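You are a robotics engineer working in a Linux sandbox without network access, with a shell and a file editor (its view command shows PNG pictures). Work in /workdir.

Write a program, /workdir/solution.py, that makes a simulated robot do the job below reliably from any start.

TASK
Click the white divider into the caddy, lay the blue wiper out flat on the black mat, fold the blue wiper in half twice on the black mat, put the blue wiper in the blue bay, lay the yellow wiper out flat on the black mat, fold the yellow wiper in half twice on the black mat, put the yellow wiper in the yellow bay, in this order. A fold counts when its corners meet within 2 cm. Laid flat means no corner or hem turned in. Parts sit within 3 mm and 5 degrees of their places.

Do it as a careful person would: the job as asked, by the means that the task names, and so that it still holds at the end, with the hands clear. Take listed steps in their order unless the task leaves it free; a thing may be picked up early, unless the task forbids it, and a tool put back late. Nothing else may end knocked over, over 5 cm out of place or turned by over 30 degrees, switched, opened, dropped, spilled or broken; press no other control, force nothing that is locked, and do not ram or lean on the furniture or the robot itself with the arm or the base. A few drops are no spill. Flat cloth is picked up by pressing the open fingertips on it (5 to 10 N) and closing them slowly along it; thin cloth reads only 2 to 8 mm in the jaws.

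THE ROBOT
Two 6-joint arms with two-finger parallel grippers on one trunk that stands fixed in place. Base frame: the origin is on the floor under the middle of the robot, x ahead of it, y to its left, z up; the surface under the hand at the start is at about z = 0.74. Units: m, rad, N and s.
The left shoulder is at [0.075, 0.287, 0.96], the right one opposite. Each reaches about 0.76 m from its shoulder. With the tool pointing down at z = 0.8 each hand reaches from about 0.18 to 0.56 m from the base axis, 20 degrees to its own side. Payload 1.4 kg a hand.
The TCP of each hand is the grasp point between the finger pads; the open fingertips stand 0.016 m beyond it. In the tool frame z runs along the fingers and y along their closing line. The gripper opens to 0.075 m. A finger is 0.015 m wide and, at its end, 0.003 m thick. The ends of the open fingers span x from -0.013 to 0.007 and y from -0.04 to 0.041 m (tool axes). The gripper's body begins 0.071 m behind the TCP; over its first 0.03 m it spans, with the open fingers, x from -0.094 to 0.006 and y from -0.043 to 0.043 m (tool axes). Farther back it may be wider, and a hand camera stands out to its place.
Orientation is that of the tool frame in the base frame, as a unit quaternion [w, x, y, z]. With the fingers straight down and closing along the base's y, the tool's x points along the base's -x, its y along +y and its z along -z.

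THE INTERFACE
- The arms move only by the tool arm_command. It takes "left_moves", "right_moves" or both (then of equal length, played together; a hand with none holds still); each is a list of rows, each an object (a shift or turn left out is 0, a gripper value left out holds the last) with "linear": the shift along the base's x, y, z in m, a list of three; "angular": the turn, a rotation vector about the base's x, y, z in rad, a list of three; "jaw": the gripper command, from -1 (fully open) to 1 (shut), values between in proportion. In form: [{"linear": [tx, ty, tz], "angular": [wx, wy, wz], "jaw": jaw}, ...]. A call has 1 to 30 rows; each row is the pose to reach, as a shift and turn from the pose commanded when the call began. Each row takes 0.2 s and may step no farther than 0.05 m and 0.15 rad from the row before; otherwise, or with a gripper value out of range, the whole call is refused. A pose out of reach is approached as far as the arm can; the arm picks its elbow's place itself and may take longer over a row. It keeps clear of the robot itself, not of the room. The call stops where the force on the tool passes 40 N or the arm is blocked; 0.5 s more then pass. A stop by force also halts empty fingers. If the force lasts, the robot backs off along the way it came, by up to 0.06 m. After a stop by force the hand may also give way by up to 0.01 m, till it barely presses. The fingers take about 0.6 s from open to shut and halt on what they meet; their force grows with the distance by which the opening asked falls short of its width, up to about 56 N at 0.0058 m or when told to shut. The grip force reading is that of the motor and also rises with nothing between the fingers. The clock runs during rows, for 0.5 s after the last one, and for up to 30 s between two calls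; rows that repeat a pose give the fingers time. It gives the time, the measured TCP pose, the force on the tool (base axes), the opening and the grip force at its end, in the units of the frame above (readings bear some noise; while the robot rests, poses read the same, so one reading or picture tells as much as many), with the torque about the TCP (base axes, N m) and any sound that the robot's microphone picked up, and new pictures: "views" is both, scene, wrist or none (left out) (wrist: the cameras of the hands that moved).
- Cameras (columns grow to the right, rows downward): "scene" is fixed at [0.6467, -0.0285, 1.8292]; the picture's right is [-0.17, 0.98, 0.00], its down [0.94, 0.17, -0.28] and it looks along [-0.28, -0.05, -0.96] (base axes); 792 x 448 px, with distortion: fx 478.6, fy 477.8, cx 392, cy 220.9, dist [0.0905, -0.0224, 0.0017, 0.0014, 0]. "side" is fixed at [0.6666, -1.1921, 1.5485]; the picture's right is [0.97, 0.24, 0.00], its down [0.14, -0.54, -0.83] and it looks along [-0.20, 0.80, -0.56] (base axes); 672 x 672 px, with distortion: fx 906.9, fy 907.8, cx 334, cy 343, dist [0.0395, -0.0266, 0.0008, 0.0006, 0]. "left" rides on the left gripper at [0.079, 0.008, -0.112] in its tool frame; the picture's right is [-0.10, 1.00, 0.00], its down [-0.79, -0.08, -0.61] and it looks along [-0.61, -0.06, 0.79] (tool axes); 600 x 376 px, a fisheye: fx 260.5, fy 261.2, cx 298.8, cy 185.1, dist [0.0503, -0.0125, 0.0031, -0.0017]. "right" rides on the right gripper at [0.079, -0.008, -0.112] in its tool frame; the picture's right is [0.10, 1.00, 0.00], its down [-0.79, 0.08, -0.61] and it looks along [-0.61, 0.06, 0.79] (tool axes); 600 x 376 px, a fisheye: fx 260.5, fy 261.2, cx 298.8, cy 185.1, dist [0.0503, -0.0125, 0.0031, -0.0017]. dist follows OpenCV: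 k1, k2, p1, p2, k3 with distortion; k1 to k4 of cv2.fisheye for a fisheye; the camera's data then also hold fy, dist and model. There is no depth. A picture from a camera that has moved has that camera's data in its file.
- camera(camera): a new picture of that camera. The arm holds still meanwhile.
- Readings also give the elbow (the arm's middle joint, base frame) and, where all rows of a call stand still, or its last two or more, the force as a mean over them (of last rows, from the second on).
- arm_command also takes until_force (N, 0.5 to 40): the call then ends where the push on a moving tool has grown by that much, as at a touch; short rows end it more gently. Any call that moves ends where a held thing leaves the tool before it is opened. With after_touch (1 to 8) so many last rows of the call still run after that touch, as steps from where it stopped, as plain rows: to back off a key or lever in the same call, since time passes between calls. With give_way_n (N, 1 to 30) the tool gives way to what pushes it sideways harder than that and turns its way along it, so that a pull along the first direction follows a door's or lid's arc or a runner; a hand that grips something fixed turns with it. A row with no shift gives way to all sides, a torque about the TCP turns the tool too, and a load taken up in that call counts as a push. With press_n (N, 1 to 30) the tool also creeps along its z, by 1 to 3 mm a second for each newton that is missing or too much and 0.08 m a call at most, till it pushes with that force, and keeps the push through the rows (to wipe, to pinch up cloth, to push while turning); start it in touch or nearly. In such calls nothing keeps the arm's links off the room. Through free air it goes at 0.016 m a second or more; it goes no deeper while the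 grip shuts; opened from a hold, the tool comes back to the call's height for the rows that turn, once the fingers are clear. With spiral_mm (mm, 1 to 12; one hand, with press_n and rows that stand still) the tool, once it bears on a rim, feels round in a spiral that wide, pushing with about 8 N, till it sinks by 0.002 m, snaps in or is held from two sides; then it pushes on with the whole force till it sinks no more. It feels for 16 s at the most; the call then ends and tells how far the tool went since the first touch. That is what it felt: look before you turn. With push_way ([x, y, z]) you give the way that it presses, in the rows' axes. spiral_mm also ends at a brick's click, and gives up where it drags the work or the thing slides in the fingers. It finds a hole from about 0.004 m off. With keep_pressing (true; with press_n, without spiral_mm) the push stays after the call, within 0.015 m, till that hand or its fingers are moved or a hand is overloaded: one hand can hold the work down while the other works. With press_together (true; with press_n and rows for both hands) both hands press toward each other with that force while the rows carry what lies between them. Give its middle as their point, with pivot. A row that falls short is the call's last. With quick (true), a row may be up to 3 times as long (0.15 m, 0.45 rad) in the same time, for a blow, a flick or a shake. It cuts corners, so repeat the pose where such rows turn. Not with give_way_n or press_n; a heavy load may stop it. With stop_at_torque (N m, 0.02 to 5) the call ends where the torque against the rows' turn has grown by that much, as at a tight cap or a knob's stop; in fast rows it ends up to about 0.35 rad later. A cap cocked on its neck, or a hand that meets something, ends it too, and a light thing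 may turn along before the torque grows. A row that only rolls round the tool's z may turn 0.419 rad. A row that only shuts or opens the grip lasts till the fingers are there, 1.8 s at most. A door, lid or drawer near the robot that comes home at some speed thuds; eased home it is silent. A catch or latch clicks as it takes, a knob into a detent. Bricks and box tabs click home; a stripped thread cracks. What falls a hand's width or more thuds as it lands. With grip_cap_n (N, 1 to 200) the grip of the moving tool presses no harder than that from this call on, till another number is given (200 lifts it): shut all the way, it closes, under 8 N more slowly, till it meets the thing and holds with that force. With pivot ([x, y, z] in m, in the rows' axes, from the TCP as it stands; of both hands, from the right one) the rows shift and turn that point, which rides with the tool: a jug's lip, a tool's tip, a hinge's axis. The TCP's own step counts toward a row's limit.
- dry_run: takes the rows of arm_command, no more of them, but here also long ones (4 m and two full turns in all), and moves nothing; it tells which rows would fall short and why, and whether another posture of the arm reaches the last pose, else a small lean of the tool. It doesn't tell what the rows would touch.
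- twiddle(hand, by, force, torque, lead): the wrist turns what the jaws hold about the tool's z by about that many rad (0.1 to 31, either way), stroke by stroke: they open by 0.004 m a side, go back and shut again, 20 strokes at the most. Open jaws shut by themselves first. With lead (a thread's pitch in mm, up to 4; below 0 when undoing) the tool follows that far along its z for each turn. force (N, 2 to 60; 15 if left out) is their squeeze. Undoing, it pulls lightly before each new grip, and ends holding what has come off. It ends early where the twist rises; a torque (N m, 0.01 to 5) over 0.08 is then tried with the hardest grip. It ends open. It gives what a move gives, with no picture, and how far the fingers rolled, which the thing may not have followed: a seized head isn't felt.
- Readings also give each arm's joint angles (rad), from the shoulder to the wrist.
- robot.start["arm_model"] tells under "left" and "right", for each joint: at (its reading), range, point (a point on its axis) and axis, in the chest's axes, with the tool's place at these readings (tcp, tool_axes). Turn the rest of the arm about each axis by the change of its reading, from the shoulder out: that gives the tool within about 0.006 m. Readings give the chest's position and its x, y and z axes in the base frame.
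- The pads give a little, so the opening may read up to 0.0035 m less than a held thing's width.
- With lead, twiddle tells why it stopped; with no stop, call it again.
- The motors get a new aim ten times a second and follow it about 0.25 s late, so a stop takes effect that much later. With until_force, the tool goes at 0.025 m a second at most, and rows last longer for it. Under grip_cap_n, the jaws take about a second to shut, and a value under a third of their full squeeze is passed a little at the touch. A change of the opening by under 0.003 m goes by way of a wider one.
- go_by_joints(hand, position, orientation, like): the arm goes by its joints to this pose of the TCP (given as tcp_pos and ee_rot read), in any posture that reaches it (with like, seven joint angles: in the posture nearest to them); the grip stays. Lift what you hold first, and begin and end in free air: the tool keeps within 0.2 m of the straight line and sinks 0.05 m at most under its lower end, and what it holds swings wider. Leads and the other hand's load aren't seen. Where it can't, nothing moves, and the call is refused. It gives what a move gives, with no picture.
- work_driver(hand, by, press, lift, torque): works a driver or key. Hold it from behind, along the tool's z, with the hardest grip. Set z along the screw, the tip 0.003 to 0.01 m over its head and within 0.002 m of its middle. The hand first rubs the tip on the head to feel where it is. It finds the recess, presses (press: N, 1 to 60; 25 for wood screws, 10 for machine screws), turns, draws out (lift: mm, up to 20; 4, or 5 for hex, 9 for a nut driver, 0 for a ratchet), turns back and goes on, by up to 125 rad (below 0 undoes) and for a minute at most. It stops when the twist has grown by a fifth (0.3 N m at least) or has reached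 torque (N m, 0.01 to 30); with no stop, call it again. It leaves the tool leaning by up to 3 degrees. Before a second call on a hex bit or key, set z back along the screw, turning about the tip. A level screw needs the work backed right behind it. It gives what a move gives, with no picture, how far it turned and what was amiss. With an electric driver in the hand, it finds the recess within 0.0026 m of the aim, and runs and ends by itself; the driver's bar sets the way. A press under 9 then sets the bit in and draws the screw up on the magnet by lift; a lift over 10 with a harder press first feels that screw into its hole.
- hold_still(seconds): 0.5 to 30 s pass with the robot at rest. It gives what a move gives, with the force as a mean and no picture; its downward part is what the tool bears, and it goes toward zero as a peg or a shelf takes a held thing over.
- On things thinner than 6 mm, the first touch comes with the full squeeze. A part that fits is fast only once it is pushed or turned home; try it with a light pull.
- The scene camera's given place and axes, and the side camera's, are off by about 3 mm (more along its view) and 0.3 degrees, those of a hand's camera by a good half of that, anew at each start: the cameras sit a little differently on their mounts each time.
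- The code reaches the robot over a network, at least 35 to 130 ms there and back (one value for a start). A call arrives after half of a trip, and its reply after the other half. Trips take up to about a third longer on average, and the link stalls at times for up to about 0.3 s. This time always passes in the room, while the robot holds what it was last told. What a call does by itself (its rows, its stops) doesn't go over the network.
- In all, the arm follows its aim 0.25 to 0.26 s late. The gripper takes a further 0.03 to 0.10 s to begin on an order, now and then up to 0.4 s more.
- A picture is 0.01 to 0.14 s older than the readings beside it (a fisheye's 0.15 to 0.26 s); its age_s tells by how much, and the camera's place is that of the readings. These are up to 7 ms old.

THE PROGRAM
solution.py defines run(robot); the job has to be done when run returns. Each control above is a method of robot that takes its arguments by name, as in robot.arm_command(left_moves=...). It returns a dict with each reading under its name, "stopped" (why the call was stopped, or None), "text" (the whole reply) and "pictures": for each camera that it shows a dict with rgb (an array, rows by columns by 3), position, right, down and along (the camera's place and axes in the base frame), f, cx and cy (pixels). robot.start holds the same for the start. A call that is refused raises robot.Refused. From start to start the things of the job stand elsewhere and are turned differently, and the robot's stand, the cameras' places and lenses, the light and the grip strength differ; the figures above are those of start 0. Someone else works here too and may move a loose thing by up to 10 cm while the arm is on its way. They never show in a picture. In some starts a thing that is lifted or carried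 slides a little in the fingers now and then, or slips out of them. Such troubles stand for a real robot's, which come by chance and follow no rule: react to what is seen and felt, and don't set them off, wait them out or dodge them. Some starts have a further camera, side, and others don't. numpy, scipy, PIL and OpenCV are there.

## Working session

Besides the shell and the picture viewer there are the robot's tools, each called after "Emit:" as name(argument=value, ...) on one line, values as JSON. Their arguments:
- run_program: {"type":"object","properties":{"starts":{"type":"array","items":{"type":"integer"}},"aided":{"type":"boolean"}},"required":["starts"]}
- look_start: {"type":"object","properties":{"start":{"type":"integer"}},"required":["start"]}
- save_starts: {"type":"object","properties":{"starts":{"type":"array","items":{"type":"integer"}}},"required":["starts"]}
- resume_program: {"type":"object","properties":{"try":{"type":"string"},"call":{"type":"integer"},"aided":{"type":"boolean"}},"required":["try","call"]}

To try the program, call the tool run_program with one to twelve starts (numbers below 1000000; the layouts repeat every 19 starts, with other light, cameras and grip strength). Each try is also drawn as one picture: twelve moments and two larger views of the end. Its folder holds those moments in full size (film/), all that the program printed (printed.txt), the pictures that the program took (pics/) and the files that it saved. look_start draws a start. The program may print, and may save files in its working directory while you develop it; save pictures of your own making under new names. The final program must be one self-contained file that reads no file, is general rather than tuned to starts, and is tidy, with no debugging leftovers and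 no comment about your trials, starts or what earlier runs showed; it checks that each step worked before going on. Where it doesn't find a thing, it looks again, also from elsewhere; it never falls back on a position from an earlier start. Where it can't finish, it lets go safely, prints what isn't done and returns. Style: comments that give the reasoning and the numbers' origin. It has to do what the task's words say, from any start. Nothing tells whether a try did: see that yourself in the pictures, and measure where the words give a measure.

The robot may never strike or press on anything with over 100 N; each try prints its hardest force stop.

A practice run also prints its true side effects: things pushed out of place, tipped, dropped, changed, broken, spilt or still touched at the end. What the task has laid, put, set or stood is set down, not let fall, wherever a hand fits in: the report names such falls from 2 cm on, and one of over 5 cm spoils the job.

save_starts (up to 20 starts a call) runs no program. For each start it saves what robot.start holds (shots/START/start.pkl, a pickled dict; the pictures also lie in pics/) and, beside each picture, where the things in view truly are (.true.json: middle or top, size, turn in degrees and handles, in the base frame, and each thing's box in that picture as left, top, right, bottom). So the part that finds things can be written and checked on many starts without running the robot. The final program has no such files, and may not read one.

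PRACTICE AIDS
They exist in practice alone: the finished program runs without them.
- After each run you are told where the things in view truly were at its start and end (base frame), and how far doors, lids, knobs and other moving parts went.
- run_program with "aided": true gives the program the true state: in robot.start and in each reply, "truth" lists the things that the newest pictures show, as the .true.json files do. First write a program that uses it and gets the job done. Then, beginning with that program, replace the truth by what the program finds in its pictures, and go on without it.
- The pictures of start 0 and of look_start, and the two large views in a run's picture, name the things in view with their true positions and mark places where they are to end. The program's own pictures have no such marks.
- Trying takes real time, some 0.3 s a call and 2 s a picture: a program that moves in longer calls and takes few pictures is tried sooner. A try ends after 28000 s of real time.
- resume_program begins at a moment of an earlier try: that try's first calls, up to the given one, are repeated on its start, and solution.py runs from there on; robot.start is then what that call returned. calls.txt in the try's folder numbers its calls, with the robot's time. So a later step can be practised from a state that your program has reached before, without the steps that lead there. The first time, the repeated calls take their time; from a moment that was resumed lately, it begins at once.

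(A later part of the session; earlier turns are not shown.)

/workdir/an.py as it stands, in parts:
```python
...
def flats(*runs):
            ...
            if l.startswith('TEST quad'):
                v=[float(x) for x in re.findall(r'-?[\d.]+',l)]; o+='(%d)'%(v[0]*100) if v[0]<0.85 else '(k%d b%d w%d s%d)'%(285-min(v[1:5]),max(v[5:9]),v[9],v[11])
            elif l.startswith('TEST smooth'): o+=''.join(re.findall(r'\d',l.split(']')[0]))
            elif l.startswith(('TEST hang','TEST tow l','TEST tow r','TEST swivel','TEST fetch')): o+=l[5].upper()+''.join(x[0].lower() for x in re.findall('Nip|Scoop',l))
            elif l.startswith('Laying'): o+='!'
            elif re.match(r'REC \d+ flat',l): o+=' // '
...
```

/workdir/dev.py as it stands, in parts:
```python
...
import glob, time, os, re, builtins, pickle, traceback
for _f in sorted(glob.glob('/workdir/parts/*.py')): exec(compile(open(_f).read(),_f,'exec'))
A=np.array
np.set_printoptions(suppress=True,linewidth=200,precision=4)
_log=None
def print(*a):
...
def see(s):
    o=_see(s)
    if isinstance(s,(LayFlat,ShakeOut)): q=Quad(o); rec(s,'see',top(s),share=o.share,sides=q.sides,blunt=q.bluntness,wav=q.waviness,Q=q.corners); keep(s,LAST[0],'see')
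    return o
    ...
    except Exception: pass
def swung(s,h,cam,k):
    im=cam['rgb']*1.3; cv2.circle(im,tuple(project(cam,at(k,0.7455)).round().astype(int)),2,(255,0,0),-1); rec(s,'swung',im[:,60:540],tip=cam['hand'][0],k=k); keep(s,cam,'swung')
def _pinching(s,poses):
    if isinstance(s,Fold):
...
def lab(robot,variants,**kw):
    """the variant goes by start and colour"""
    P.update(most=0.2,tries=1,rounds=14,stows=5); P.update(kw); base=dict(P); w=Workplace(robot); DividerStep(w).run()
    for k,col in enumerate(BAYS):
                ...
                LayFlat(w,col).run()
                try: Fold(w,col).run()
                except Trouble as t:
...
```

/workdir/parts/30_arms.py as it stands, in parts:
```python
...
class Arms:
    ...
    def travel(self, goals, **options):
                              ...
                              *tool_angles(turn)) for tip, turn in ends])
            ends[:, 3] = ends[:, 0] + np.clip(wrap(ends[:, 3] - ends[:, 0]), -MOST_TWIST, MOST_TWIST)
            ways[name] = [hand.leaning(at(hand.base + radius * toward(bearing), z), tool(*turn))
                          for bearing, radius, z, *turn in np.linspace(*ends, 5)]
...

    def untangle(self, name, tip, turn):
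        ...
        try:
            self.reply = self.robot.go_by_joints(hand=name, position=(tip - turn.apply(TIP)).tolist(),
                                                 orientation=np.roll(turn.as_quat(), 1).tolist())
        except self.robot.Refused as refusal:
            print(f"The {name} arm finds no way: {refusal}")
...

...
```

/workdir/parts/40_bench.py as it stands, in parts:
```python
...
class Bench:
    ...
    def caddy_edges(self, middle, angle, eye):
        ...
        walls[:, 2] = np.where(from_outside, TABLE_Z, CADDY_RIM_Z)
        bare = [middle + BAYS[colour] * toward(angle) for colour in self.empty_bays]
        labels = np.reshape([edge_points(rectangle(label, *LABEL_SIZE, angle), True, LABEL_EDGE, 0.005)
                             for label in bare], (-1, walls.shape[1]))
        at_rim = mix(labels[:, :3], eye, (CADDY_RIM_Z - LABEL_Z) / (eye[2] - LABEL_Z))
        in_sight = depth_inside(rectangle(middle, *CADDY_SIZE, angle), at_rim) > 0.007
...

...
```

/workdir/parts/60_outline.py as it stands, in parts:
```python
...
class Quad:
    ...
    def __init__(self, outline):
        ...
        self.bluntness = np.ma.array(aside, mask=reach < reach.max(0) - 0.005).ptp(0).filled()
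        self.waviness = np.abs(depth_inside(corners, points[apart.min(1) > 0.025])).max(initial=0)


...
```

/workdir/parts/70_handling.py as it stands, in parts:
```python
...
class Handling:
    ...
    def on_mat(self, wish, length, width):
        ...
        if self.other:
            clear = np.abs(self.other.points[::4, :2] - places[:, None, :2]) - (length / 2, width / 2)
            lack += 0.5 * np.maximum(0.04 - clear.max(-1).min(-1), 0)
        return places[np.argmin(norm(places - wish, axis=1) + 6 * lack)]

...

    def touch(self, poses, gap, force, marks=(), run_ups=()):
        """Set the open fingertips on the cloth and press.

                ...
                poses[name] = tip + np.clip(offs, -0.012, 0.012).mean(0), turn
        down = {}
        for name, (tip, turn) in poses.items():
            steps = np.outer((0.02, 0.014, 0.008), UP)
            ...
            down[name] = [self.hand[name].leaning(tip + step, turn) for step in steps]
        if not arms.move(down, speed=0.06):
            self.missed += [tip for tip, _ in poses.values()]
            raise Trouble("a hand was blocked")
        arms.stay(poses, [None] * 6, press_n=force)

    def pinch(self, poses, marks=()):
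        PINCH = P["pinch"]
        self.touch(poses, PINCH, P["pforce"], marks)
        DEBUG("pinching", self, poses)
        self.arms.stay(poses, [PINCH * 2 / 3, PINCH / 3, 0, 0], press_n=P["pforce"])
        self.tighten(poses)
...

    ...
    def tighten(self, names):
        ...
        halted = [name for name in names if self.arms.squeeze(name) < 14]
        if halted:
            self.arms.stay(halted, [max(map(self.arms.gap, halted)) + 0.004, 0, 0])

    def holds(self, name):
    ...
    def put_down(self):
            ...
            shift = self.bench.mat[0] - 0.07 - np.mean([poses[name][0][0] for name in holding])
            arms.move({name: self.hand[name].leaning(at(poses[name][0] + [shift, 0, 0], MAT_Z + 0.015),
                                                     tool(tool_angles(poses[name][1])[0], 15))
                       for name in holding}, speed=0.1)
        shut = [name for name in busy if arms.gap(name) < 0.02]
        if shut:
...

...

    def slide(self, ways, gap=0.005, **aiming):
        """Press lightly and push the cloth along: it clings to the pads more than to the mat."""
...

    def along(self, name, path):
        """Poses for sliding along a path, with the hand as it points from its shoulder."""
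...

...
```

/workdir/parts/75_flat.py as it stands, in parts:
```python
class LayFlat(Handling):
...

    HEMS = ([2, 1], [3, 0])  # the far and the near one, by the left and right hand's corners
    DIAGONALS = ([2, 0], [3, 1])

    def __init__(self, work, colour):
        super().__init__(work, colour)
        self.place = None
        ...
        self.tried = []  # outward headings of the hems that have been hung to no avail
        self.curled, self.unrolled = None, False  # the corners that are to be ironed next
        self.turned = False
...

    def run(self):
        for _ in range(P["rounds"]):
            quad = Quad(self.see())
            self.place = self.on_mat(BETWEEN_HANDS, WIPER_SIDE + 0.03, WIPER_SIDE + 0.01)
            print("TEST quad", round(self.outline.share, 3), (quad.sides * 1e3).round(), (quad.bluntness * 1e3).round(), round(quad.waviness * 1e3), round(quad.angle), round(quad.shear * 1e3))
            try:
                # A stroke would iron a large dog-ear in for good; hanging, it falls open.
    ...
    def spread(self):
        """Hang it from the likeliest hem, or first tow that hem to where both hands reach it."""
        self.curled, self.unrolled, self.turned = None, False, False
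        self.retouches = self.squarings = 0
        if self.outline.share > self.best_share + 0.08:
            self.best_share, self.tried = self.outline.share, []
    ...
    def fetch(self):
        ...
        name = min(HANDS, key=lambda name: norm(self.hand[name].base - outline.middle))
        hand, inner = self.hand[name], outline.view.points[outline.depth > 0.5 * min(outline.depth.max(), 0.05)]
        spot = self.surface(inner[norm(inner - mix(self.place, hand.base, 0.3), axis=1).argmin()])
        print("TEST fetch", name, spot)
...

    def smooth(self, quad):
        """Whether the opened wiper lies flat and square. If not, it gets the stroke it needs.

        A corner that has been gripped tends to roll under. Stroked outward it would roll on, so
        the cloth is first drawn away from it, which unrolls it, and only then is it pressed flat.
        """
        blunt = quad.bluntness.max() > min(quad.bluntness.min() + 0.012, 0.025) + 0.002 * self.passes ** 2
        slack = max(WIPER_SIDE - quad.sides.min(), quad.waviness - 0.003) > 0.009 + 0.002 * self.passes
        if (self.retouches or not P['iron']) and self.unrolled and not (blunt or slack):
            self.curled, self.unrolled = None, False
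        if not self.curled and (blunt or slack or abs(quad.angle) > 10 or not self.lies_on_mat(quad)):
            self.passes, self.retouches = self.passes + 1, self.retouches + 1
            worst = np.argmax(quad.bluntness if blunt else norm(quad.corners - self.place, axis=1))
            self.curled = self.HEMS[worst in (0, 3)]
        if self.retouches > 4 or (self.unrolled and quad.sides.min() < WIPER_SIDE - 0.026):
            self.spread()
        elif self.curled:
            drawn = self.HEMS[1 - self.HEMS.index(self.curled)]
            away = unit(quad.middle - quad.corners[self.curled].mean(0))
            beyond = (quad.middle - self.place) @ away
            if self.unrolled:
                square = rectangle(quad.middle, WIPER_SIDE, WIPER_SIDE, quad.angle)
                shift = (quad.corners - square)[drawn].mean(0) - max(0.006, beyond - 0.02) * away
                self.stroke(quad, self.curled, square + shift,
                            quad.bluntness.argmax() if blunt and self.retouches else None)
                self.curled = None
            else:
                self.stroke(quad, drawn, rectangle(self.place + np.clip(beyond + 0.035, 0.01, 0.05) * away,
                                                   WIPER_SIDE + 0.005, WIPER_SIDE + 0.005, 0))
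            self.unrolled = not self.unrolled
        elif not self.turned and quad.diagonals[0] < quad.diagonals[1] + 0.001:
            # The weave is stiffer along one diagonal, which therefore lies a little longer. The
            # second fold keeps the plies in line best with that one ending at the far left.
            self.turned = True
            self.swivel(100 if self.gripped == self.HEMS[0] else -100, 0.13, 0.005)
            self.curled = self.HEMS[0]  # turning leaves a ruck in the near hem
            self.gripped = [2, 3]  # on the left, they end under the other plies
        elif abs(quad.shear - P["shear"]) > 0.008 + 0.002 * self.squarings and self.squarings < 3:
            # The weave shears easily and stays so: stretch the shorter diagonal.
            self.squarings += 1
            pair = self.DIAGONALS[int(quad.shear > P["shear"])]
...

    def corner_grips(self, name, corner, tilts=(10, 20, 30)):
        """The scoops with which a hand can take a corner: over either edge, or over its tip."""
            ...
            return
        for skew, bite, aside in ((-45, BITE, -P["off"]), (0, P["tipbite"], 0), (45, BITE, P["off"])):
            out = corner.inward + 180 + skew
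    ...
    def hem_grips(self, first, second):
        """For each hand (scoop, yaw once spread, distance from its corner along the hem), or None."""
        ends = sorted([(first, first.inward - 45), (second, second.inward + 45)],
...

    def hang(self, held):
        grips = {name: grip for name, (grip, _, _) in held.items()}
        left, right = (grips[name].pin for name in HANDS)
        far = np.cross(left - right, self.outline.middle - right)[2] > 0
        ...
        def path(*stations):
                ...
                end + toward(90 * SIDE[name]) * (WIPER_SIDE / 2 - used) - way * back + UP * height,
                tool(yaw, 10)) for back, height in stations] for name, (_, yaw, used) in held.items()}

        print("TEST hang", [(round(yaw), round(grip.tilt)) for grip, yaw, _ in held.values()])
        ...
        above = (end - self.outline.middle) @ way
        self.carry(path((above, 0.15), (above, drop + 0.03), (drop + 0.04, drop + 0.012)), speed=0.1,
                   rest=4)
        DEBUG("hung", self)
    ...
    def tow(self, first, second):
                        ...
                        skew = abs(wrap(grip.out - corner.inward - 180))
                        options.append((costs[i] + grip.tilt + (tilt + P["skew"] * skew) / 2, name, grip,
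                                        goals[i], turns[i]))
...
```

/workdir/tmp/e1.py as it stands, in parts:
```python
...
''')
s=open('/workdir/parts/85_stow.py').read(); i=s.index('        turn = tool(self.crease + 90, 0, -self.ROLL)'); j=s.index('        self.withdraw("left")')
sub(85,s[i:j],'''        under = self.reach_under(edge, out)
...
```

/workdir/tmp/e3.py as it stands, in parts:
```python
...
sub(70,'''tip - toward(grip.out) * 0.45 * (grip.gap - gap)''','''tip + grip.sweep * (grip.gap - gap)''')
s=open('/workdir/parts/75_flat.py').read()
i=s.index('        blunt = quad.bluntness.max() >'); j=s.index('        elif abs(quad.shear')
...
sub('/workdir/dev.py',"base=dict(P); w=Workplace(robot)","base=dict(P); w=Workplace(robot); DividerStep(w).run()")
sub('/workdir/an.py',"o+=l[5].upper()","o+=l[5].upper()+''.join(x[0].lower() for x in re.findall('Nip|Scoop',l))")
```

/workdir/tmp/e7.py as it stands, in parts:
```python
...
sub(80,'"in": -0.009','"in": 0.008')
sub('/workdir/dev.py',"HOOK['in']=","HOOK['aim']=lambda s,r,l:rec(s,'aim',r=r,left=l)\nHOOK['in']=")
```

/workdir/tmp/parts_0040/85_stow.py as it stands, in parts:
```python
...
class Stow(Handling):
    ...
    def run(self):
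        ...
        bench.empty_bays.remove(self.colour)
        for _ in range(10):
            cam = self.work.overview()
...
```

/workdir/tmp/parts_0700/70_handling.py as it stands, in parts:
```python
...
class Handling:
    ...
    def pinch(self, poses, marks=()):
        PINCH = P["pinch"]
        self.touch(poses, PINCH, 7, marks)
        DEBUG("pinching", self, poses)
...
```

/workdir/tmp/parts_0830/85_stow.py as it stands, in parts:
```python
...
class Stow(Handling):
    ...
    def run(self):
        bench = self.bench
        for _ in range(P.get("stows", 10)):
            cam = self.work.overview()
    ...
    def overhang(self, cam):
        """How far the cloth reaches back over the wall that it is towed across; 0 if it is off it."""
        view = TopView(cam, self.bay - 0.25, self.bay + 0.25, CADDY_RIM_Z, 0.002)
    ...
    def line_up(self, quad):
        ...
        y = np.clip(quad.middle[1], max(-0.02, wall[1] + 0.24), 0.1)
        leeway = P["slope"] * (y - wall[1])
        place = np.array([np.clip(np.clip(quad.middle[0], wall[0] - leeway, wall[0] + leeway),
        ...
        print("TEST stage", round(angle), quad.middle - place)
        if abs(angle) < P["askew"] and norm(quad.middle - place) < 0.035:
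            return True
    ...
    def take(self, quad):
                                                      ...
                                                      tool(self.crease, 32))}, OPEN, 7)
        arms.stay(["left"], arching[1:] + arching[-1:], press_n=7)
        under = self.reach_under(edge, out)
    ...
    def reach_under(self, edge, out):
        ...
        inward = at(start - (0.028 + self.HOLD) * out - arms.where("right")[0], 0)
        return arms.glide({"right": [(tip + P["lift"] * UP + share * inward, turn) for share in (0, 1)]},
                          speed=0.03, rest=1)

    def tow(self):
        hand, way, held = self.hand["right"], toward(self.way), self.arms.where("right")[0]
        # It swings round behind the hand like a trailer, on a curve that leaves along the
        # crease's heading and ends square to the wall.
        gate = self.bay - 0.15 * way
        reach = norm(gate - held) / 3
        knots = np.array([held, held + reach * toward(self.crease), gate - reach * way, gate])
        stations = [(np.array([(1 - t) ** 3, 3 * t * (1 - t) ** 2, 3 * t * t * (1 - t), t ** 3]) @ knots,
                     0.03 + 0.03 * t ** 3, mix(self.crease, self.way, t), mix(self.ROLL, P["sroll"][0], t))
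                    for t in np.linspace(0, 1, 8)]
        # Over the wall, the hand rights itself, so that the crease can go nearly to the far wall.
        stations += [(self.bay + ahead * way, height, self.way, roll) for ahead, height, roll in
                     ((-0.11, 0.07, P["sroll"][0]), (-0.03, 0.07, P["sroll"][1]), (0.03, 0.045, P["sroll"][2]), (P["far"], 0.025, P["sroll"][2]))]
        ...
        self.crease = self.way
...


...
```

View /workdir/tmp/a.png

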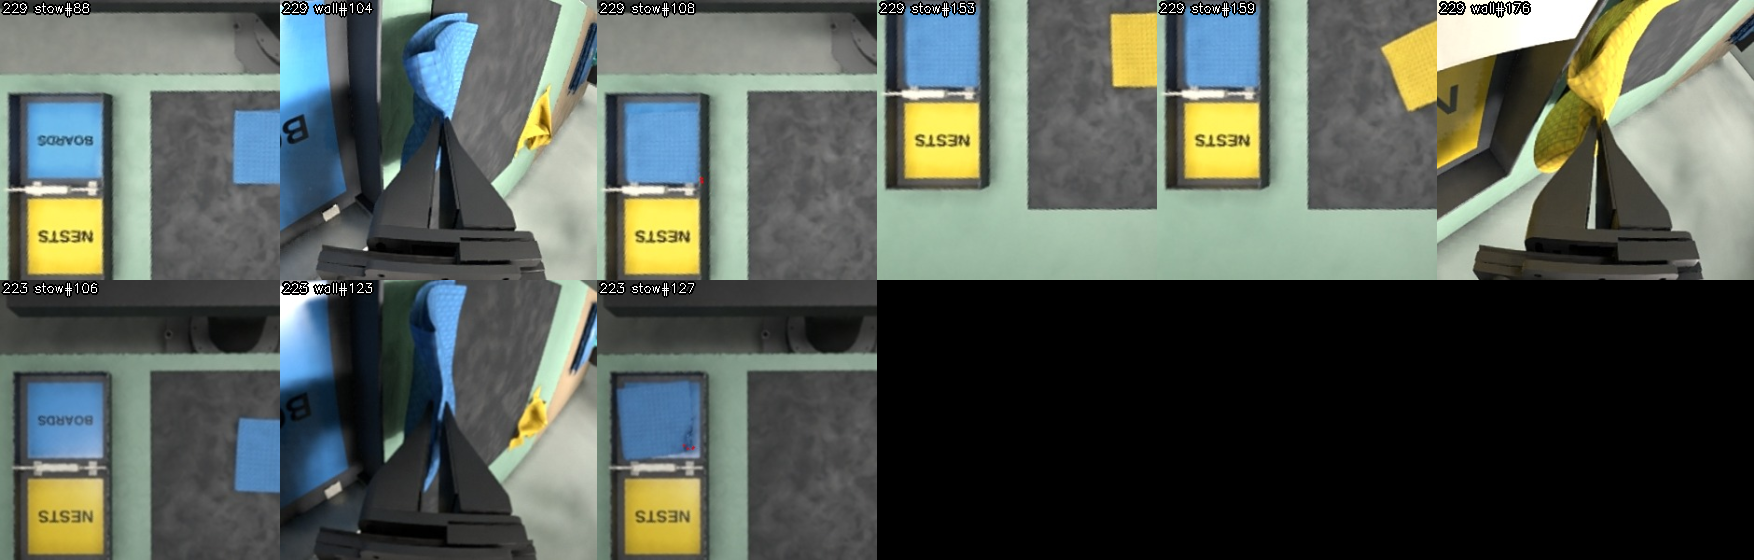

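```bash
cd /workdir; cp -r parts tmp/parts_0910; cat > parts/00_head.py <<'E'
"""Click the divider into the caddy; then lay out, fold and put away the blue and yellow wiper.

The scene camera finds the things while both arms are parked. Before a hand touches anything, its
own camera locates it against the bench and confirms that the thing is still there. Each step is a
loop of looking and doing what is still needed, so a slip or a moved thing only costs a round.
"""

E
cd tmp; cat > e290.py <<'E'
from ed import sub
import re
def cut(path,a,b,new):
    s=open(path).read(); i=s.index(a); j=s.index(b,i) if b else len(s); open(path,'w').write(s[:i]+new+s[j:])
D='/workdir/parts/'
# outline
sub(60,'''        self.waviness = np.abs(''','''        # A bent corner falls short of where the middle parts of its two hems would meet.
        square = [meeting(points, corner, corners[[i - 1, i - 3]] - corner, (0.06, 0.2))
                  for i, corner in enumerate(corners)]
        self.tucks = (square * outs).sum(1) - reach.max(0)
        self.tips = [points[far > far.max() - 0.003].mean(0) for far in reach.T]
        self.waviness = np.abs(''')
# handling
sub(70,'marks=(), run_ups=()):','marks=(), hovering=None):')
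sub(70,'"""Set the open fingertips on the cloth and press.','"""Set the open fingertips on the cloth and press; a hovering hand stops 18 mm over it.')
cut(D+'70_handling.py','        down = {}\n','        if not arms.move(down','''        down = {name: [self.hand[name].leaning(tip + (z + 0.01 * (name == hovering)) * UP, turn)
                       for z in (0.02, 0.014, 0.008)] for name, (tip, turn) in poses.items()}
''')
sub(70,'arms.stay(poses, [None] * 6, press_n=force)','arms.stay([name for name in poses if name != hovering], [None] * 6, press_n=force)')
sub(70,'        PINCH = P["pinch"]\n','        """Gather a ridge of flat cloth, pressing with the 5 to 10 N that the task advises."""\n')
sub(70,'PINCH, P["pforce"], marks','PINCH, 7, marks'); sub(70,'press_n=P["pforce"]','press_n=7')
sub(70,'''        if halted:
            self.arms.stay(halted, [max(map(self.arms.gap, halted)) + 0.004, 0, 0])
''','''        if halted and not self.arms.stay(halted, [max(map(self.arms.gap, halted)) + 0.004, 0, 0]):
            self.arms.stay(halted, [0, 0])  # a call that is cut short leaves them open
''')
cut(D+'70_handling.py','    def slide(','    def along(','''    def drag(self, ways, speed=0.05):
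        """Push pressed cloth along: it clings to the pads more than to the mat."""
        sunk = {name: (self.arms.where(name)[0] - way[0][0]) * UP for name, way in ways.items()}
        self.arms.move({name: [(tip + sunk[name], turn) for tip, turn in way[1:]]
                        for name, way in ways.items()}, speed=speed, press_n=3, rest=1)

    def slide(self, ways, gap=0.005, marks=()):
        self.touch({name: way[0] for name, way in ways.items()}, gap, 5, marks)
        self.drag(ways)
        self.arms.rise(ways, HOVER)

''')
sub(70,'''            clear = np.abs(self.other.points[::4, :2] - places[:, None, :2]) - (length / 2, width / 2)
            lack += 0.5 * np.maximum(0.04 - clear.max(-1).min(-1), 0)
''','''            apart = np.abs(self.other.points[::4, :2] - places[:, None, :2])
            lack += 0.5 * np.maximum(0.04 - (apart - (length / 2, width / 2)).max(-1).min(-1), 0)
''')
sub(70,'''            arms.move({name: self.hand[name].leaning(at(poses[name][0] + [shift, 0, 0], MAT_Z + 0.015),
                                                     tool(tool_angles(poses[name][1])[0], 15))
                       for name in holding}, speed=0.1)
''','''            arms.move({name: self.hand[name].leaning(at(tip + [shift, 0, 0], MAT_Z + 0.015),
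                                                     tool(tool_angles(turn)[0], 15))
                       for name, (tip, turn) in poses.items() if name in holding}, speed=0.1)
''')
# flat
cut(D+'75_flat.py','        self.curled, self.unrolled = None, False  #','    def run(','''        self.curled = None  # the hem that has to be drawn out next
        self.unrolled = self.oriented = False
        self.passes = self.retouches = self.ironings = self.squarings = 0

''')
sub(75,'range(P["rounds"]):','range(self.ROUNDS):')
sub(75,'''    DIAGONALS = ([2, 0], [3, 1])
''','''    DIAGONALS = ([2, 0], [3, 1])
    ROUNDS = 40  # several times what a heap needs: a tow, two hangs and some strokes
    TUCK = 0.009  # the lens's blur alone takes up to 7 mm off a flat corner's tip
''')
sub(75,'''        self.curled, self.unrolled, self.turned = None, False, False
        self.retouches = self.squarings = 0
''','''        self.curled, self.unrolled, self.oriented = None, False, False
        self.retouches = self.ironings = self.squarings = 0
''')
sub(75,'''        hand, inner = self.hand[name], outline.view.points[outline.depth > 0.5 * min(outline.depth.max(), 0.05)]
''','''        hand = self.hand[name]
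        inner = outline.view.points[outline.depth > 0.5 * min(outline.depth.max(), 0.05)]
''')
cut(D+'75_flat.py','    def smooth(','    def corner_grips(','''    def smooth(self, quad):
        """Whether the opened wiper lies flat and square. If not, it gets the stroke it needs.

        The limits start near the camera's resolution and widen with each stroke that they cause.
        """
        bent = np.maximum(quad.tucks - 0.006, 0)  # this shortens a side too, but needs ironing
        short = WIPER_SIDE - (quad.sides + bent + np.roll(bent, -1)).min()
        slack = max(short, quad.waviness - 0.003) > 0.009 + 0.002 * self.passes
        if self.unrolled and not slack:
            self.curled, self.unrolled = None, False
        if not self.curled and (slack or abs(quad.angle) > 10 or not self.lies_on_mat(quad)):
            self.passes, self.retouches = self.passes + 1, self.retouches + 1
            self.curled = self.HEMS[norm(quad.corners - self.place, axis=1).argmax() in (0, 3)]
        if self.retouches > 4 or (self.unrolled and quad.sides.min() < WIPER_SIDE - 0.026):
            self.spread()
        elif self.curled:
            self.draw_out(quad)
        elif not self.oriented and self.orient(quad):
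            self.curled = self.HEMS[0]  # turning leaves a ruck, which drawing it nearer takes out
        elif quad.tucks.max() > self.TUCK + 0.001 * self.ironings and self.ironings < 4:
            self.ironings += 1
            self.iron(quad, quad.tucks.argmax())
        elif abs(quad.shear - 0.004) > 0.008 + 0.002 * self.squarings and self.squarings < 3:
            self.squarings += 1
            self.square(quad, quad.shear - 0.004)  # 4 mm are due to the stiffer diagonal
        else:
            if quad.tucks.max() > 0.015:
                print(f"A corner of the {self.colour} wiper stays bent.")
            return True
        return False

    def draw_out(self, quad):
        """A hem that has been gripped tends to roll under. Stroked outward it would roll on, so
        the cloth is first drawn away from it, and it is drawn taut only if slack is left."""
        drawn = self.HEMS[1 - self.HEMS.index(self.curled)]
        away = unit(quad.middle - quad.corners[self.curled].mean(0))
        beyond = (quad.middle - self.place) @ away
        if self.unrolled:
            square = rectangle(quad.middle, WIPER_SIDE, WIPER_SIDE, quad.angle)
            shift = (quad.corners - square)[drawn].mean(0) - max(0.006, beyond - 0.02) * away
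            self.stroke(quad, self.curled, square + shift)
        else:
            middle = self.place + np.clip(beyond + 0.035, 0.01, 0.05) * away
            self.stroke(quad, drawn, rectangle(middle, WIPER_SIDE + 0.005, WIPER_SIDE + 0.005, 0))
        self.unrolled = not self.unrolled

    def orient(self, quad):
        """Give it a quarter turn if the folds need that, and tell whether they did.

        The cloth is stiffer along one diagonal, which therefore lies a little longer. The second
        fold keeps the plies in line best with that one ending at the far left.
        """
        self.oriented = True
        if quad.diagonals[0] > quad.diagonals[1] + 0.001:
            return False
        self.swivel(100 if self.gripped == self.HEMS[0] else -100, 0.13, 0.005)
        self.gripped = [2, 3]  # on the left, they end under the other plies
        return True

    def iron(self, quad, i):
        """Flatten a corner that is hooked under. Pressed from straight above, it would fold in.

        So one hand draws the cloth away from it, while the other goes along and sinks onto it,
        by 1 mm in 3: the mat holds the tip back and unrolls it. That hand then presses, and
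        draws the cloth back by the tip, which cannot roll in under the fingers.
        """
        ironing, drawing = HANDS if i in (2, 3) else HANDS[::-1]
        inward = -toward(quad.outs[i])
        left_over = np.clip((self.place - quad.middle) @ inward, -0.01, 0.03)
        lines = {ironing: quad.tips[i] + np.outer((0.016, 0.062, 0.004 + left_over), inward),
                 drawing: quad.corners[i - 2] + np.outer((-0.07, -0.01), inward)}
        ways = {name: self.along(name, line) for name, line in lines.items()}
        print("TEST iron", i, round(quad.tucks[i] * 1e3))
        self.touch({name: way[0] for name, way in ways.items()}, 0.005, 5, hovering=ironing)
        self.drag({name: way[:2] for name, way in ways.items()}, speed=0.04)
        self.arms.stay([ironing], [None] * 8, press_n=8)
        self.arms.rise([drawing], HOVER)
        self.drag({ironing: ways[ironing][1:]})
        self.arms.rise([ironing], HOVER)

    def square(self, quad, shear):
        """The weave shears easily and stays so: stretch the shorter diagonal."""
        pair = self.DIAGONALS[int(shear > 0)]
        fixed = pair[pair[1] in self.gripped]
        # Some of it springs back, and an arm that draws inward falls short of its aim.
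        extra = abs(shear) + (0.017 if fixed in self.HEMS[0] else 0.007)
        self.stroke(quad, pair, mix(quad.corners[fixed], quad.corners, 1 + extra / 2 / WIPER_SIDE))

    def stroke(self, quad, pair, goals):
        """Slide two corners to their goals; a curled one is pressed well behind its curl."""
        paths, marks = {}, {}
        for name, i in zip(HANDS, pair):
            curled = i in self.gripped or quad.bluntness[i] > 0.024 or quad.tucks[i] > self.TUCK
            spot = quad.corners[i] - (0.045 if curled else 0.024) * toward(quad.outs[i])
            shift = at(goals[i] - quad.corners[i], 0)
            # Rubbing on the mat, the soft arm stays behind by up to a centimetre.
            shift += unit(shift) * min(0.003 + norm(shift), 0.01)
            paths[name] = self.along(name, [spot, spot + shift])
            marks[name] = quad.corners[i], quad.outs[i]
        print("TEST smooth", pair, ((goals - quad.corners)[pair, :2] * 1e3).round().tolist())
        self.slide(paths, marks=marks)

''')
sub(75,'((-45, BITE, -P["off"]), (0, P["tipbite"], 0), (45, BITE, P["off"]))','((-45, BITE, -MARGIN), (0, BITE + 0.008, 0), (45, BITE, MARGIN))')
sub(75,'''"""For each hand (scoop, yaw once spread, distance from its corner along the hem), or None."""''','''"""For each hand (scoop, yaw once spread, distance along the hem), or None."""''')
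sub(75,'''                tool(yaw, 10)) for back, height in stations] for name, (_, yaw, used) in held.items()}''','''                tool(yaw, 10)) for back, height in stations]
                for name, (_, yaw, used) in held.items()}''')
sub(75,'''        self.carry(path((above, 0.15), (above, drop + 0.03), (drop + 0.04, drop + 0.012)), speed=0.1,
                   rest=4)''','''        self.carry(path((above, 0.15), (above, drop + 0.03), (drop + 0.04, drop + 0.012)),
                   speed=0.1, rest=4)''')
sub(75,'''    def hang(self, held):
''','''    def hang(self, held):
        """Lift it free and draw it out over the mat; gives the heading of the held hem's side."""
''')
sub(75,'''(tilt + P["skew"] * skew) / 2''','(tilt - skew) / 2')
# fold
cut(D+'80_fold.py','    def run(self):',None,'''    def run(self, leeway):
        tips = self.double(Quad(self.see()))
        self.swing(tips["right"], tips["left"], self.aim(tips["right"]))
        self.check(leeway)

    def grip(self, name, place, angle=0.0):
        """The pose for a side hem, with the right wrist wound up for the swing that follows."""
        hand = self.hand[name]
        if name == "left":
            return hand.leaning(place, tool(angle - 90, 15))
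        twist = np.clip(angle - 90 - hand.bearing(place), -108, 108)  # upright, it rolls farther
        return hand.leaning(place, tool(hand.bearing(place) + twist, -5))

    def double(self, quad):
        """The first fold. The right hand keeps its grip; gives where both held the crease."""
        DEBUG("flat", self, quad)
        crease = self.on_mat(BETWEEN_HANDS - [0.015, 0, 0], WIPER_SIDE / 2, WIPER_SIDE)
        crease[0] -= WIPER_SIDE / 4 - 0.01
        ends = {"left": [2, 3], "right": [0, 1]}
        middles = {name: quad.corners[ends[name]].mean(0) for name in HANDS}
        across = unit(middles["left"] - middles["right"])
        self.pinch({name: self.grip(name, self.surface(middle - SIDE[name] * MARGIN * across),
                                    heading(across) - 90) for name, middle in middles.items()},
                   {name: [(quad.corners[i], quad.outs[i]) for i in ends[name]] for name in HANDS})
        # The hands part by 4 mm each, which keeps the crease taut against the arms' give.
        aside, drop = WIPER_SIDE / 2 - MARGIN + 0.004, WIPER_SIDE / 2 - 0.01

        def path(*stations):
            return {name: [self.grip(name, crease + [ahead, SIDE[name] * aside, height])
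                           for ahead, height in stations] for name in HANDS}

        self.arms.rise(HANDS, 0.06, speed=0.08)
        self.carry(path((drop - 0.03, drop + 0.025), (drop + 0.12, drop + 0.02)), speed=0.08,
                   rest=4)
        DEBUG("hung1", self)
        self.carry(path((drop + 0.04, drop - 0.012), (drop - 0.02, drop - 0.04), (0.02, 0.014),
                        (0, 0.007)), speed=0.07, views="wrist")
        tips = {name: self.arms.look(name)["hand"][0] for name in HANDS}
        self.let_go(["left"], 0.035)
        self.work.park(["left"], views="scene")
        return tips

    def aim(self, held):
        """Where the held end has to come down, so that the strip's two far corners meet."""
        outline = Outline.find(self.arms.picture("scene"), self.bench, self.colour)
        quad = Quad(need(outline, "it is out of sight"))
        print("TEST strip", round(outline.share, 2), (quad.sides * 1e3).round(), (quad.bluntness * 1e3).round())
        right, left = quad.corners[1:3]
        ahead = heading(left - right) - 90
        # Any slack between fingers and corner is partly drawn out by the swing.
        length = mix((right - held) @ toward(ahead), WIPER_SIDE / 2 - self.STUB, 0.5)
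        DEBUG("aim", self, right, left)
        DEBUG("fold1", self, "right")
        # The outline is that of the outer ply, and blurred: the tips lie some 6 mm inside it.
        return left - spun([length + 0.006, 0.01, 0], ahead)

    def swing(self, start, end, goal):
        """The second fold: the right hand goes from start round to end, and comes down at goal.

        It stays so low that the far corners trail on the mat, and leans the way they trail.
        """
        arms, hand = self.arms, self.hand["right"]
        ahead = heading(end - start) - 90
        radius = norm(end - start) / 2 - 0.004  # a little slack, lest it drag the other half
        middle, first_yaw = at((start + end) / 2, MAT_Z), tool_angles(arms.where("right")[1])[0]

        def pose(angle, shift=0.0):
            height = np.interp(angle, [0, 20, 155, 180], [0.01, 0.05, 0.05, 0.018])
            out = np.sqrt(radius ** 2 - (height - 0.01) ** 2)
            place = (middle - self.STUB * toward(ahead) + shift
                     + spun([self.STUB * toward(angle)[0], -out, height], ahead + angle))
            yaw, tilt = mix(first_yaw, ahead + 90, angle / 180), mix(-5, 0, angle / 180)
            return hand.leaning(place, lean(tool(yaw, tilt), yaw + 90, 42 * min(angle / 90, 1)))

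        self.carry({"right": [pose(angle) for angle in range(0, 136, 15)]}, speed=0.06,
                   views="wrist")
        arms.look("right")  # the readings' error has changed with the wrist's half turn
        shift = np.clip(at(goal - pose(180)[0], 0), -0.03, 0.03)
        print("TEST shift", (shift * 1e3).round())
        DEBUG("swung", self, goal)
        self.carry({"right": [pose(angle, shift) for angle in (150, 160, 170, 180)]}, speed=0.05,
                   rest=2)
        DEBUG("down", self, "right")
        arms.stay(["right"], [0.012, 0.024, 0.024])
        self.withdraw("right")

    def check(self, leeway):
        """Only plies that stand out show from above, so the limits are under the task's 2 cm."""
        quad = Quad(self.see())
        DEBUG("fold2", self, quad)
        need(quad.sides.max() < WIPER_SIDE / 2 + 0.012 + leeway
             and quad.bluntness[2] < 0.028 + 2 * leeway and quad.waviness < 0.005 + leeway / 2
             and self.outline.share > 0.23, "its corners do not meet")


''')
# stow
sub(85,'range(P.get("stows", 10))','range(10)'); sub(85,'P["slope"] * (y - wall[1])','0.45 * (y - wall[1])  # the tow can make up for this much, and for 32 degrees'); sub(85,'P["askew"]','32')
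sub(85,'''        return arms.glide({"right": [(tip + P["lift"] * UP + share * inward, turn) for share in (0, 1)]},
                          speed=0.03, rest=1)''','''        return arms.glide({"right": [(tip + 0.004 * UP + way, turn) for way in (0, inward)]},
                          speed=0.03, rest=1)''')
sub(85,'''"""How far the cloth reaches back over the wall that it is towed across; 0 if it is off it."""''','''"""How far the cloth reaches back over the wall that it is towed across, or 0."""''')
cut(D+'85_stow.py','    def tow(self):',None,'''    def tow(self):
        arms, bench, way = self.arms, self.bench, toward(self.way)

        def pose(place, height, roll, crease=self.way):
            return self.hand["right"].leaning(at(place, CADDY_FLOOR_Z + height),
                                              tool(crease + 90, 0, -roll))

        # It swings round behind the hand like a trailer, on a Bezier curve that leaves along the
        # crease's heading and ends square to the wall.
        held, gate = arms.where("right")[0], self.bay - 0.15 * way
        reach = norm(gate - held) / 3
        knots = np.array([held, held + reach * toward(self.crease), gate - reach * way, gate])
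        curve = [pose([(1 - t) ** 3, 3 * t * (1 - t) ** 2, 3 * t * t * (1 - t), t ** 3] @ knots,
                      0.03 + 0.03 * t ** 3, mix(self.ROLL, 50, t), mix(self.crease, self.way, t))
                 for t in np.linspace(0, 1, 8)]
        self.carry({"right": curve + [pose(gate + 0.04 * way, 0.07, 50)]}, speed=0.06,
                   views="wrist")
        self.crease = self.way
        cam = arms.look("right")
        _, _, fitted = fit_level(cam, bench.caddy_landmarks(cam["position"]), bench.caddy)
        print("TEST caddy", len(fitted))
        DEBUG("wall", self)
        # Over the wall, the hand rights itself, so that the crease can go nearly to the far wall.
        stations = [(-0.03, 0.07, 40), (0.03, 0.045, 20), (0.056, 0.025, 20)]
        if len(fitted) < 20:  # of some 80 points: the caddy has been moved, so it is set down here
            stations = [(-0.11, 0.07, 20), (-0.11, 0.025, 20)]
        self.carry({"right": [pose(self.bay + ahead * way, *rest) for ahead, *rest in stations]},
                   speed=0.06, rest=2)
        DEBUG("in", self)
        arms.stay(["right"], [0.008, 0.016, 0.016])
        self.withdraw("right")


# ----------------------------------------------------------------------------------------------
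# The job.
# ----------------------------------------------------------------------------------------------

def fold_neatly(work, colour):
    # Each new fold wears the corners, so the limits widen from 12 mm toward the task's 2 cm.
    for leeway in (0, 0.003, 0.006, 0.008, 0.008):
        LayFlat(work, colour).run()
        try:
            return Fold(work, colour).run(leeway)
        except Trouble as trouble:
            print(f"Folding the {colour} wiper: {trouble}; starting over.")
        shake = ShakeOut(work, colour)
        for _ in range(3):
            shake.put_down()
            try:
                shake.run()
                break
            except Trouble as trouble:
                print(f"Unfolding the {colour} wiper: {trouble}.")
        shake.put_down()
    raise Trouble("its corners do not meet")


def run(robot):
    steps = [("click the divider in", lambda: DividerStep(work).run())]
    for colour in BAYS:
        steps += [(f"lay out and fold the {colour} wiper", lambda c=colour: fold_neatly(work, c)),
                  (f"put the {colour} wiper in its bay", lambda c=colour: Stow(work, c).run())]
    work = None
    try:
        work = Workplace(robot)
        while steps:
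            steps[0][1]()
            print("Done:", steps.pop(0)[0])
    except (Trouble, robot.Refused) as trouble:
        print(f"Giving up: {trouble}. Not done: {'; '.join(name for name, _ in steps)}.")
        if work:
            Handling(work, None).put_down()
            work.park()
''')
sub(30,'''            ends[:, 3] = ends[:, 0] + np.clip(wrap(ends[:, 3] - ends[:, 0]), -MOST_TWIST, MOST_TWIST)
''','''            twists = wrap(ends[:, 3] - ends[:, 0])
            ends[:, 3] = ends[:, 0] + np.clip(twists, -MOST_TWIST, MOST_TWIST)
''')
sub(30,'''go_by_joints(hand=name, position=(tip - turn.apply(TIP)).tolist(),
''','''go_by_joints(hand=name,
                                                 position=(tip - turn.apply(TIP)).tolist(),
''')
sub(40,'''        bare = [middle + BAYS[colour] * toward(angle) for colour in self.empty_bays]
        labels = np.reshape([edge_points(rectangle(label, *LABEL_SIZE, angle), True, LABEL_EDGE, 0.005)
                             for label in bare], (-1, walls.shape[1]))
''','''        bare = [rectangle(middle + BAYS[colour] * toward(angle), *LABEL_SIZE, angle)
                for colour in self.empty_bays]
        labels = np.reshape([edge_points(label, True, LABEL_EDGE, 0.005) for label in bare],
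                            (-1, walls.shape[1]))
''')
# dev
V='/workdir/dev.py'
cut(V,'def swung(','def _pinching',"def swung(s,k): rec(s,'swung',tip=s.arms.where('right')[0],k=k)\n")
sub(V,'A=np.array\n','A=np.array\nP={}\n'); sub(V,'try: Fold(w,col).run()','try: Fold(w,col).run(0)'); sub(V,"base=dict(P); w=","LayFlat.ROUNDS=P['rounds']; base=dict(P); w=")
sub(V,"wav=q.waviness,Q=q.corners); keep(s,LAST[0],'see')","wav=q.waviness,Q=q.corners,tucks=q.tucks); keep(s,LAST[0],'see')")
sub(75,'round(quad.shear * 1e3))\n','round(quad.shear * 1e3), (quad.tucks * 1e3).round(), round((quad.diagonals[0] - quad.diagonals[1]) * 1e3))\n')
N='/workdir/an.py'
sub(N,"'(k%d b%d w%d s%d)'%(285-min(v[1:5]),max(v[5:9]),v[9],v[11])","'(k%d t%d w%d s%d)'%(285-min(v[1:5]),max(v[12:16]),v[9],v[11])")
sub(N,"            elif l.startswith('Laying')","            elif l.startswith('TEST iron'): o+='I'+l[10]\n            elif l.startswith('Laying')")
E
python3 e290.py; cd ..; python3 build.py; awk 'length>100' solution.py; grep -n 'P\[\|P\.get' solution.py; python3 -m pyflakes solution.py 2>&1 | head
python3 - <<'E'
import pickle,numpy as np
R=pickle.load(open('/workdir/tmp/dmg.pkl','rb')); a=np.array([(r[3],r[4],r[2]%2) for r in R])
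for lo in range(-2,16,2):
    m=(a[:,1]>=lo)&(a[:,1]<lo+2); print(lo,m.sum(),'soft',a[m,2].sum(),np.percentile(a[m,0],[10,50,90,100]).round() if m.any() else '')
E
cat > solution.py <<'E'
import sys; sys.path.insert(0,'/workdir')
from dev import *
def state(s,l):
    o=s.see(); q=Quad(o); c=q.corners; I=A([meeting(o.points,c[i],c[[i-1,i-3]]-c[i],(0.06,0.2)) for i in range(4)]); C=own('blue')+s.bench.mat-TRUTH['black mat']['top']; k=[norm(C-p,axis=1).argmin() for p in I]
    inn=A([(I[i]-C[k[i]])@toward(q.outs[i]) for i in range(4)])*1e3
    builtins.print(l,inn.round(),(q.tucks*1e3).round(),(C[k][:,2]*1e3-743).round(),(norm(C[k]-np.roll(C[k],-1,0),axis=1)*1e3).round(),round(q.shear*1e3),q.middle); return q
@guard
def run(robot):
    s=bed(robot,LayFlat); q=state(s,'start'); s.place=s.on_mat(BETWEEN_HANDS,0.315,0.295)
    s.stroke(q,[2,1],q.corners+[0.02,0.0,0])
    q=state(s,'worse'); s.iron(q,q.tucks.argmax()); state(s,'ironed')
E
```

```text
1912 lines; long: 1
                     + 500 * norm(ends - self.place, axis=1) + 2 * np.maximum(np.abs(askew) - 60, 0))
python3.13: No module named pyflakes
-2 27 soft 10.0 [-4. -2. -1. -0.]
0 66 soft 20.0 [-3. -1.  1.  6.]
2 74 soft 29.0 [-1.  1.  2.  5.]
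4 53 soft 30.0 [1. 3. 5. 7.]
6 31 soft 15.0 [ 3.  5.  7. 18.]
8 23 soft 18.0 [ 5.  7. 10. 12.]
10 16 soft 13.0 [ 8.  9. 12. 17.]
12 11 soft 10.0 [ 9. 11. 17. 17.]
14 5 soft 5.0 [13. 15. 25. 27.]
```

Emit:
resume_program(try="278_start201", call=45, aided=true)

```text
start 201: the program ran to its end; ended at 191 s after 17 calls; force stops 0; side effects: none; picture: runs/292_start201/film.png
truly, at the start (base frame, m): white divider middle [0.37, -0.22, 0.771], turned 0.0 degrees; blue wiper middle [0.295, 0.321, 0.76], its own corners [[0.241, 0.409, 0.741], [0.261, 0.308, 0.741], [0.294, 0.225, 0.741], [0.361, 0.392, 0.743]], 31% lying open; black mat top [0.42, 0.01, 0.743], turned -90.0 degrees; blue bay top [0.306, -0.36, 0.744], turned -90.0 degrees; yellow wiper middle [0.557, 0.359, 0.758], its own corners [[0.553, 0.424, 0.742], [0.609, 0.351, 0.741], [0.625, 0.281, 0.741], [0.429, 0.354, 0.741]], 32% lying open; yellow bay top [0.494, -0.36, 0.744], turned -90.0 degrees; wiper caddy middle [0.4, -0.36, 0.758], turned -90.0 degrees
truly, at the end (base frame, m): white divider middle [0.4, -0.36, 0.775], turned -90.0 degrees; blue wiper middle [0.441, -0.017, 0.744], its own corners [[0.306, 0.136, 0.745], [0.292, -0.15, 0.744], [0.575, -0.17, 0.745], [0.583, 0.112, 0.744]], 100% lying open; black mat top [0.42, 0.01, 0.743], turned -90.0 degrees; blue bay top [0.306, -0.36, 0.744], turned -90.0 degrees; yellow wiper middle [0.557, 0.359, 0.758], its own corners [[0.553, 0.424, 0.742], [0.609, 0.351, 0.741], [0.625, 0.281, 0.741], [0.429, 0.354, 0.741]], 32% lying open; yellow bay top [0.494, -0.36, 0.744], turned -90.0 degrees; wiper caddy middle [0.4, -0.36, 0.758], turned -90.0 degrees
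start [ 1.  3.  9. -1.] [2. 3. 7. 0.] [1. 4. 1. 2.] [284. 281. 279. 286.] -8 [ 0.4189 -0.0196  0.7455]
worse [-0.  3. 13. -2.] [1. 3. 9. 0.] [1. 3. 1. 2.] [284. 281. 277. 284.] -7 [ 0.4454 -0.0136  0.7455]
ironed [ 1.  2. 13. -2.] [ 3.  2. 10. -1.] [1. 2. 1. 2.] [284. 282. 278. 286.] -3 [ 0.4425 -0.0145  0.7455]
```

```bash
cd /workdir; grep '^#' runs/292*/log.txt | cut -c1-190 | sed -n 7,15p; python3 - <<'E'
s=open('solution.py').read(); s=s[:s.index('@guard')]+'''
def iron(self,quad,i,a0,a1,back):
    ironing, drawing = HANDS if i in (2, 3) else HANDS[::-1]
    inward = -toward(quad.outs[i])
    lines = {ironing: quad.tips[i] + np.outer((a0, a1, a1-0.055), inward), drawing: quad.corners[i - 2] + np.outer((-0.07, -0.01), inward)}
    ways = {name: self.along(name, line) for name, line in lines.items()}
    def w(l):
        cam=self.arms.look(ironing); rec(self,l,cam['rgb'][90:250,220:380]*1.3); self.arms.picture('scene'); C=own('blue')+self.bench.mat-TRUTH['black mat']['top']
        builtins.print('  ',l,((cam['hand'][0]-C[3])*1e3).round(),'diag',round(norm(C[3]-C[1])*1e3))
    self.touch({name: way[0] for name, way in ways.items()}, 0.005, 5, hovering=ironing)
    self.drag({name: way[:2] for name, way in ways.items()}, speed=0.04)
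    self.arms.stay([ironing], [None] * 8, press_n=8); w('pressed')
    if back:
        self.arms.rise([drawing], HOVER)
        self.drag({ironing: ways[ironing][1:]}); w('back')
    self.arms.rise(HANDS, 0.04)
@guard
def run(robot):
    s=bed(robot,LayFlat); q=state(s,'start'); s.place=s.on_mat(BETWEEN_HANDS,0.315,0.295)
    s.stroke(q,[2,1],q.corners+[0.03,0.02,0])
    q=state(s,'worse'); iron(s,q,2,0.002,0.046,1); q=state(s,'ironed'); iron(s,q,2,0.008,0.055,0); q=state(s,'ironed')
'''
open('solution.py','w').write(s)
E
```

```text
#9 iron/touch/travel/glide t172(+5.8) | l [0.5617, 0.1067, 0.8325] F[-4.55, 1.45, -0.11] gap 4.1 g0 | r [0.3436, -0.1036, 0.8276] F[-1.39, -0.54, 0.43] gap 4.8 g0
#10 iron/touch/glide t174(+2.1) | l [0.5601, 0.1077, 0.7794] F[-6.3, 1.6, 0.6] gap 4.1 g0 | r [0.3445, -0.1004, 0.7644] F[-0.3, -1.2, 0.2] gap 4.8 g0
#11 iron/touch/stay t176(+1.8) | r [0.3439, -0.1014, 0.7608] F[-0.94, -0.88, 5.17] gap 4.8 g0
#12 iron/drag/glide t179(+2.5) | l [0.5285, 0.0761, 0.7668] F[2.5, 0.4, 0.0] gap 4.1 g0 | r [0.3142, -0.1317, 0.7608] F[2.4, 2.4, 7.3] gap 4.8 g0
#13 iron/stay t181(+2.2) | l [0.528, 0.0766, 0.7616] F[2.21, -0.97, 7.47] gap 4.1 g0
#14 iron/rise/glide t182(+1.2) | r [0.3007, -0.1414, 0.8266] F[1.1, 0.3, -1.0] gap 4.8 g0
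#15 iron/drag/glide t184(+1.8) | l [0.5583, 0.1019, 0.7626] F[0.1, -2.1, 6.5] gap 4.0 g0
#16 iron/rise/glide t185(+1.2) | l [0.5623, 0.1069, 0.8273] F[7.7, -2.0, 0.4] gap 4.1 g0
#17 overview/park/travel/glide t191(+5.6) | l [0.1077, 0.5706, 0.947] F[-0.78, -0.24, -0.15] gap 4.1 g0 | r [0.1094, -0.572, 0.943] F[-0.57, 1.88, -0.6] gap 4.8 g0
```

Emit:
resume_program(try="278_start201", call=45, aided=true)

```text
start 201: the program ran to its end; ended at 214 s after 30 calls; force stops 0; side effects: none; picture: runs/293_start201/film.png
truly, at the start (base frame, m): white divider middle [0.37, -0.22, 0.771], turned 0.0 degrees; blue wiper middle [0.295, 0.321, 0.76], its own corners [[0.241, 0.409, 0.741], [0.261, 0.308, 0.741], [0.294, 0.225, 0.741], [0.361, 0.392, 0.743]], 31% lying open; black mat top [0.42, 0.01, 0.743], turned -90.0 degrees; blue bay top [0.306, -0.36, 0.744], turned -90.0 degrees; yellow wiper middle [0.557, 0.359, 0.758], its own corners [[0.553, 0.424, 0.742], [0.609, 0.351, 0.741], [0.625, 0.281, 0.741], [0.429, 0.354, 0.741]], 32% lying open; yellow bay top [0.494, -0.36, 0.744], turned -90.0 degrees; wiper caddy middle [0.4, -0.36, 0.758], turned -90.0 degrees
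truly, at the end (base frame, m): white divider middle [0.4, -0.36, 0.775], turned -90.0 degrees; blue wiper middle [0.429, -0.015, 0.744], its own corners [[0.298, 0.137, 0.745], [0.278, -0.147, 0.744], [0.559, -0.168, 0.747], [0.581, 0.115, 0.744]], 99% lying open; black mat top [0.42, 0.01, 0.743], turned -90.0 degrees; blue bay top [0.306, -0.36, 0.744], turned -90.0 degrees; yellow wiper middle [0.557, 0.359, 0.758], its own corners [[0.553, 0.424, 0.742], [0.609, 0.351, 0.741], [0.625, 0.281, 0.741], [0.429, 0.354, 0.741]], 32% lying open; yellow bay top [0.494, -0.36, 0.744], turned -90.0 degrees; wiper caddy middle [0.4, -0.36, 0.758], turned -90.0 degrees
start [ 1.  3.  9. -1.] [2. 3. 7. 0.] [1. 4. 1. 2.] [284. 281. 279. 286.] -8 [ 0.4189 -0.0196  0.7455]
worse [-1.  2. 20. -2.] [ 1.  2. 10.  0.] [1. 5. 1. 2.] [283. 279. 272. 285.] -9 [0.4564 0.0047 0.7455]
   pressed [-18.   1.   2.] diag 400
   back [-18.   3.   3.] diag 401
ironed [ 1.  1.  7. -1.] [3. 2. 6. 0.] [1. 4. 1. 2.] [284. 285. 284. 287.] -1 [0.4585 0.0103 0.7455]
   pressed [-16.  -9.   2.] diag 404
ironed [ 2.  1.  7. -2.] [ 3.  1.  6. -1.] [1. 4. 1. 2.] [282. 284. 284. 285.] 4 [ 0.4314 -0.0128  0.7455]
```

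```bash
cd /workdir; python3 an.py runs 293 . 380
```

```text
09:12:57
```

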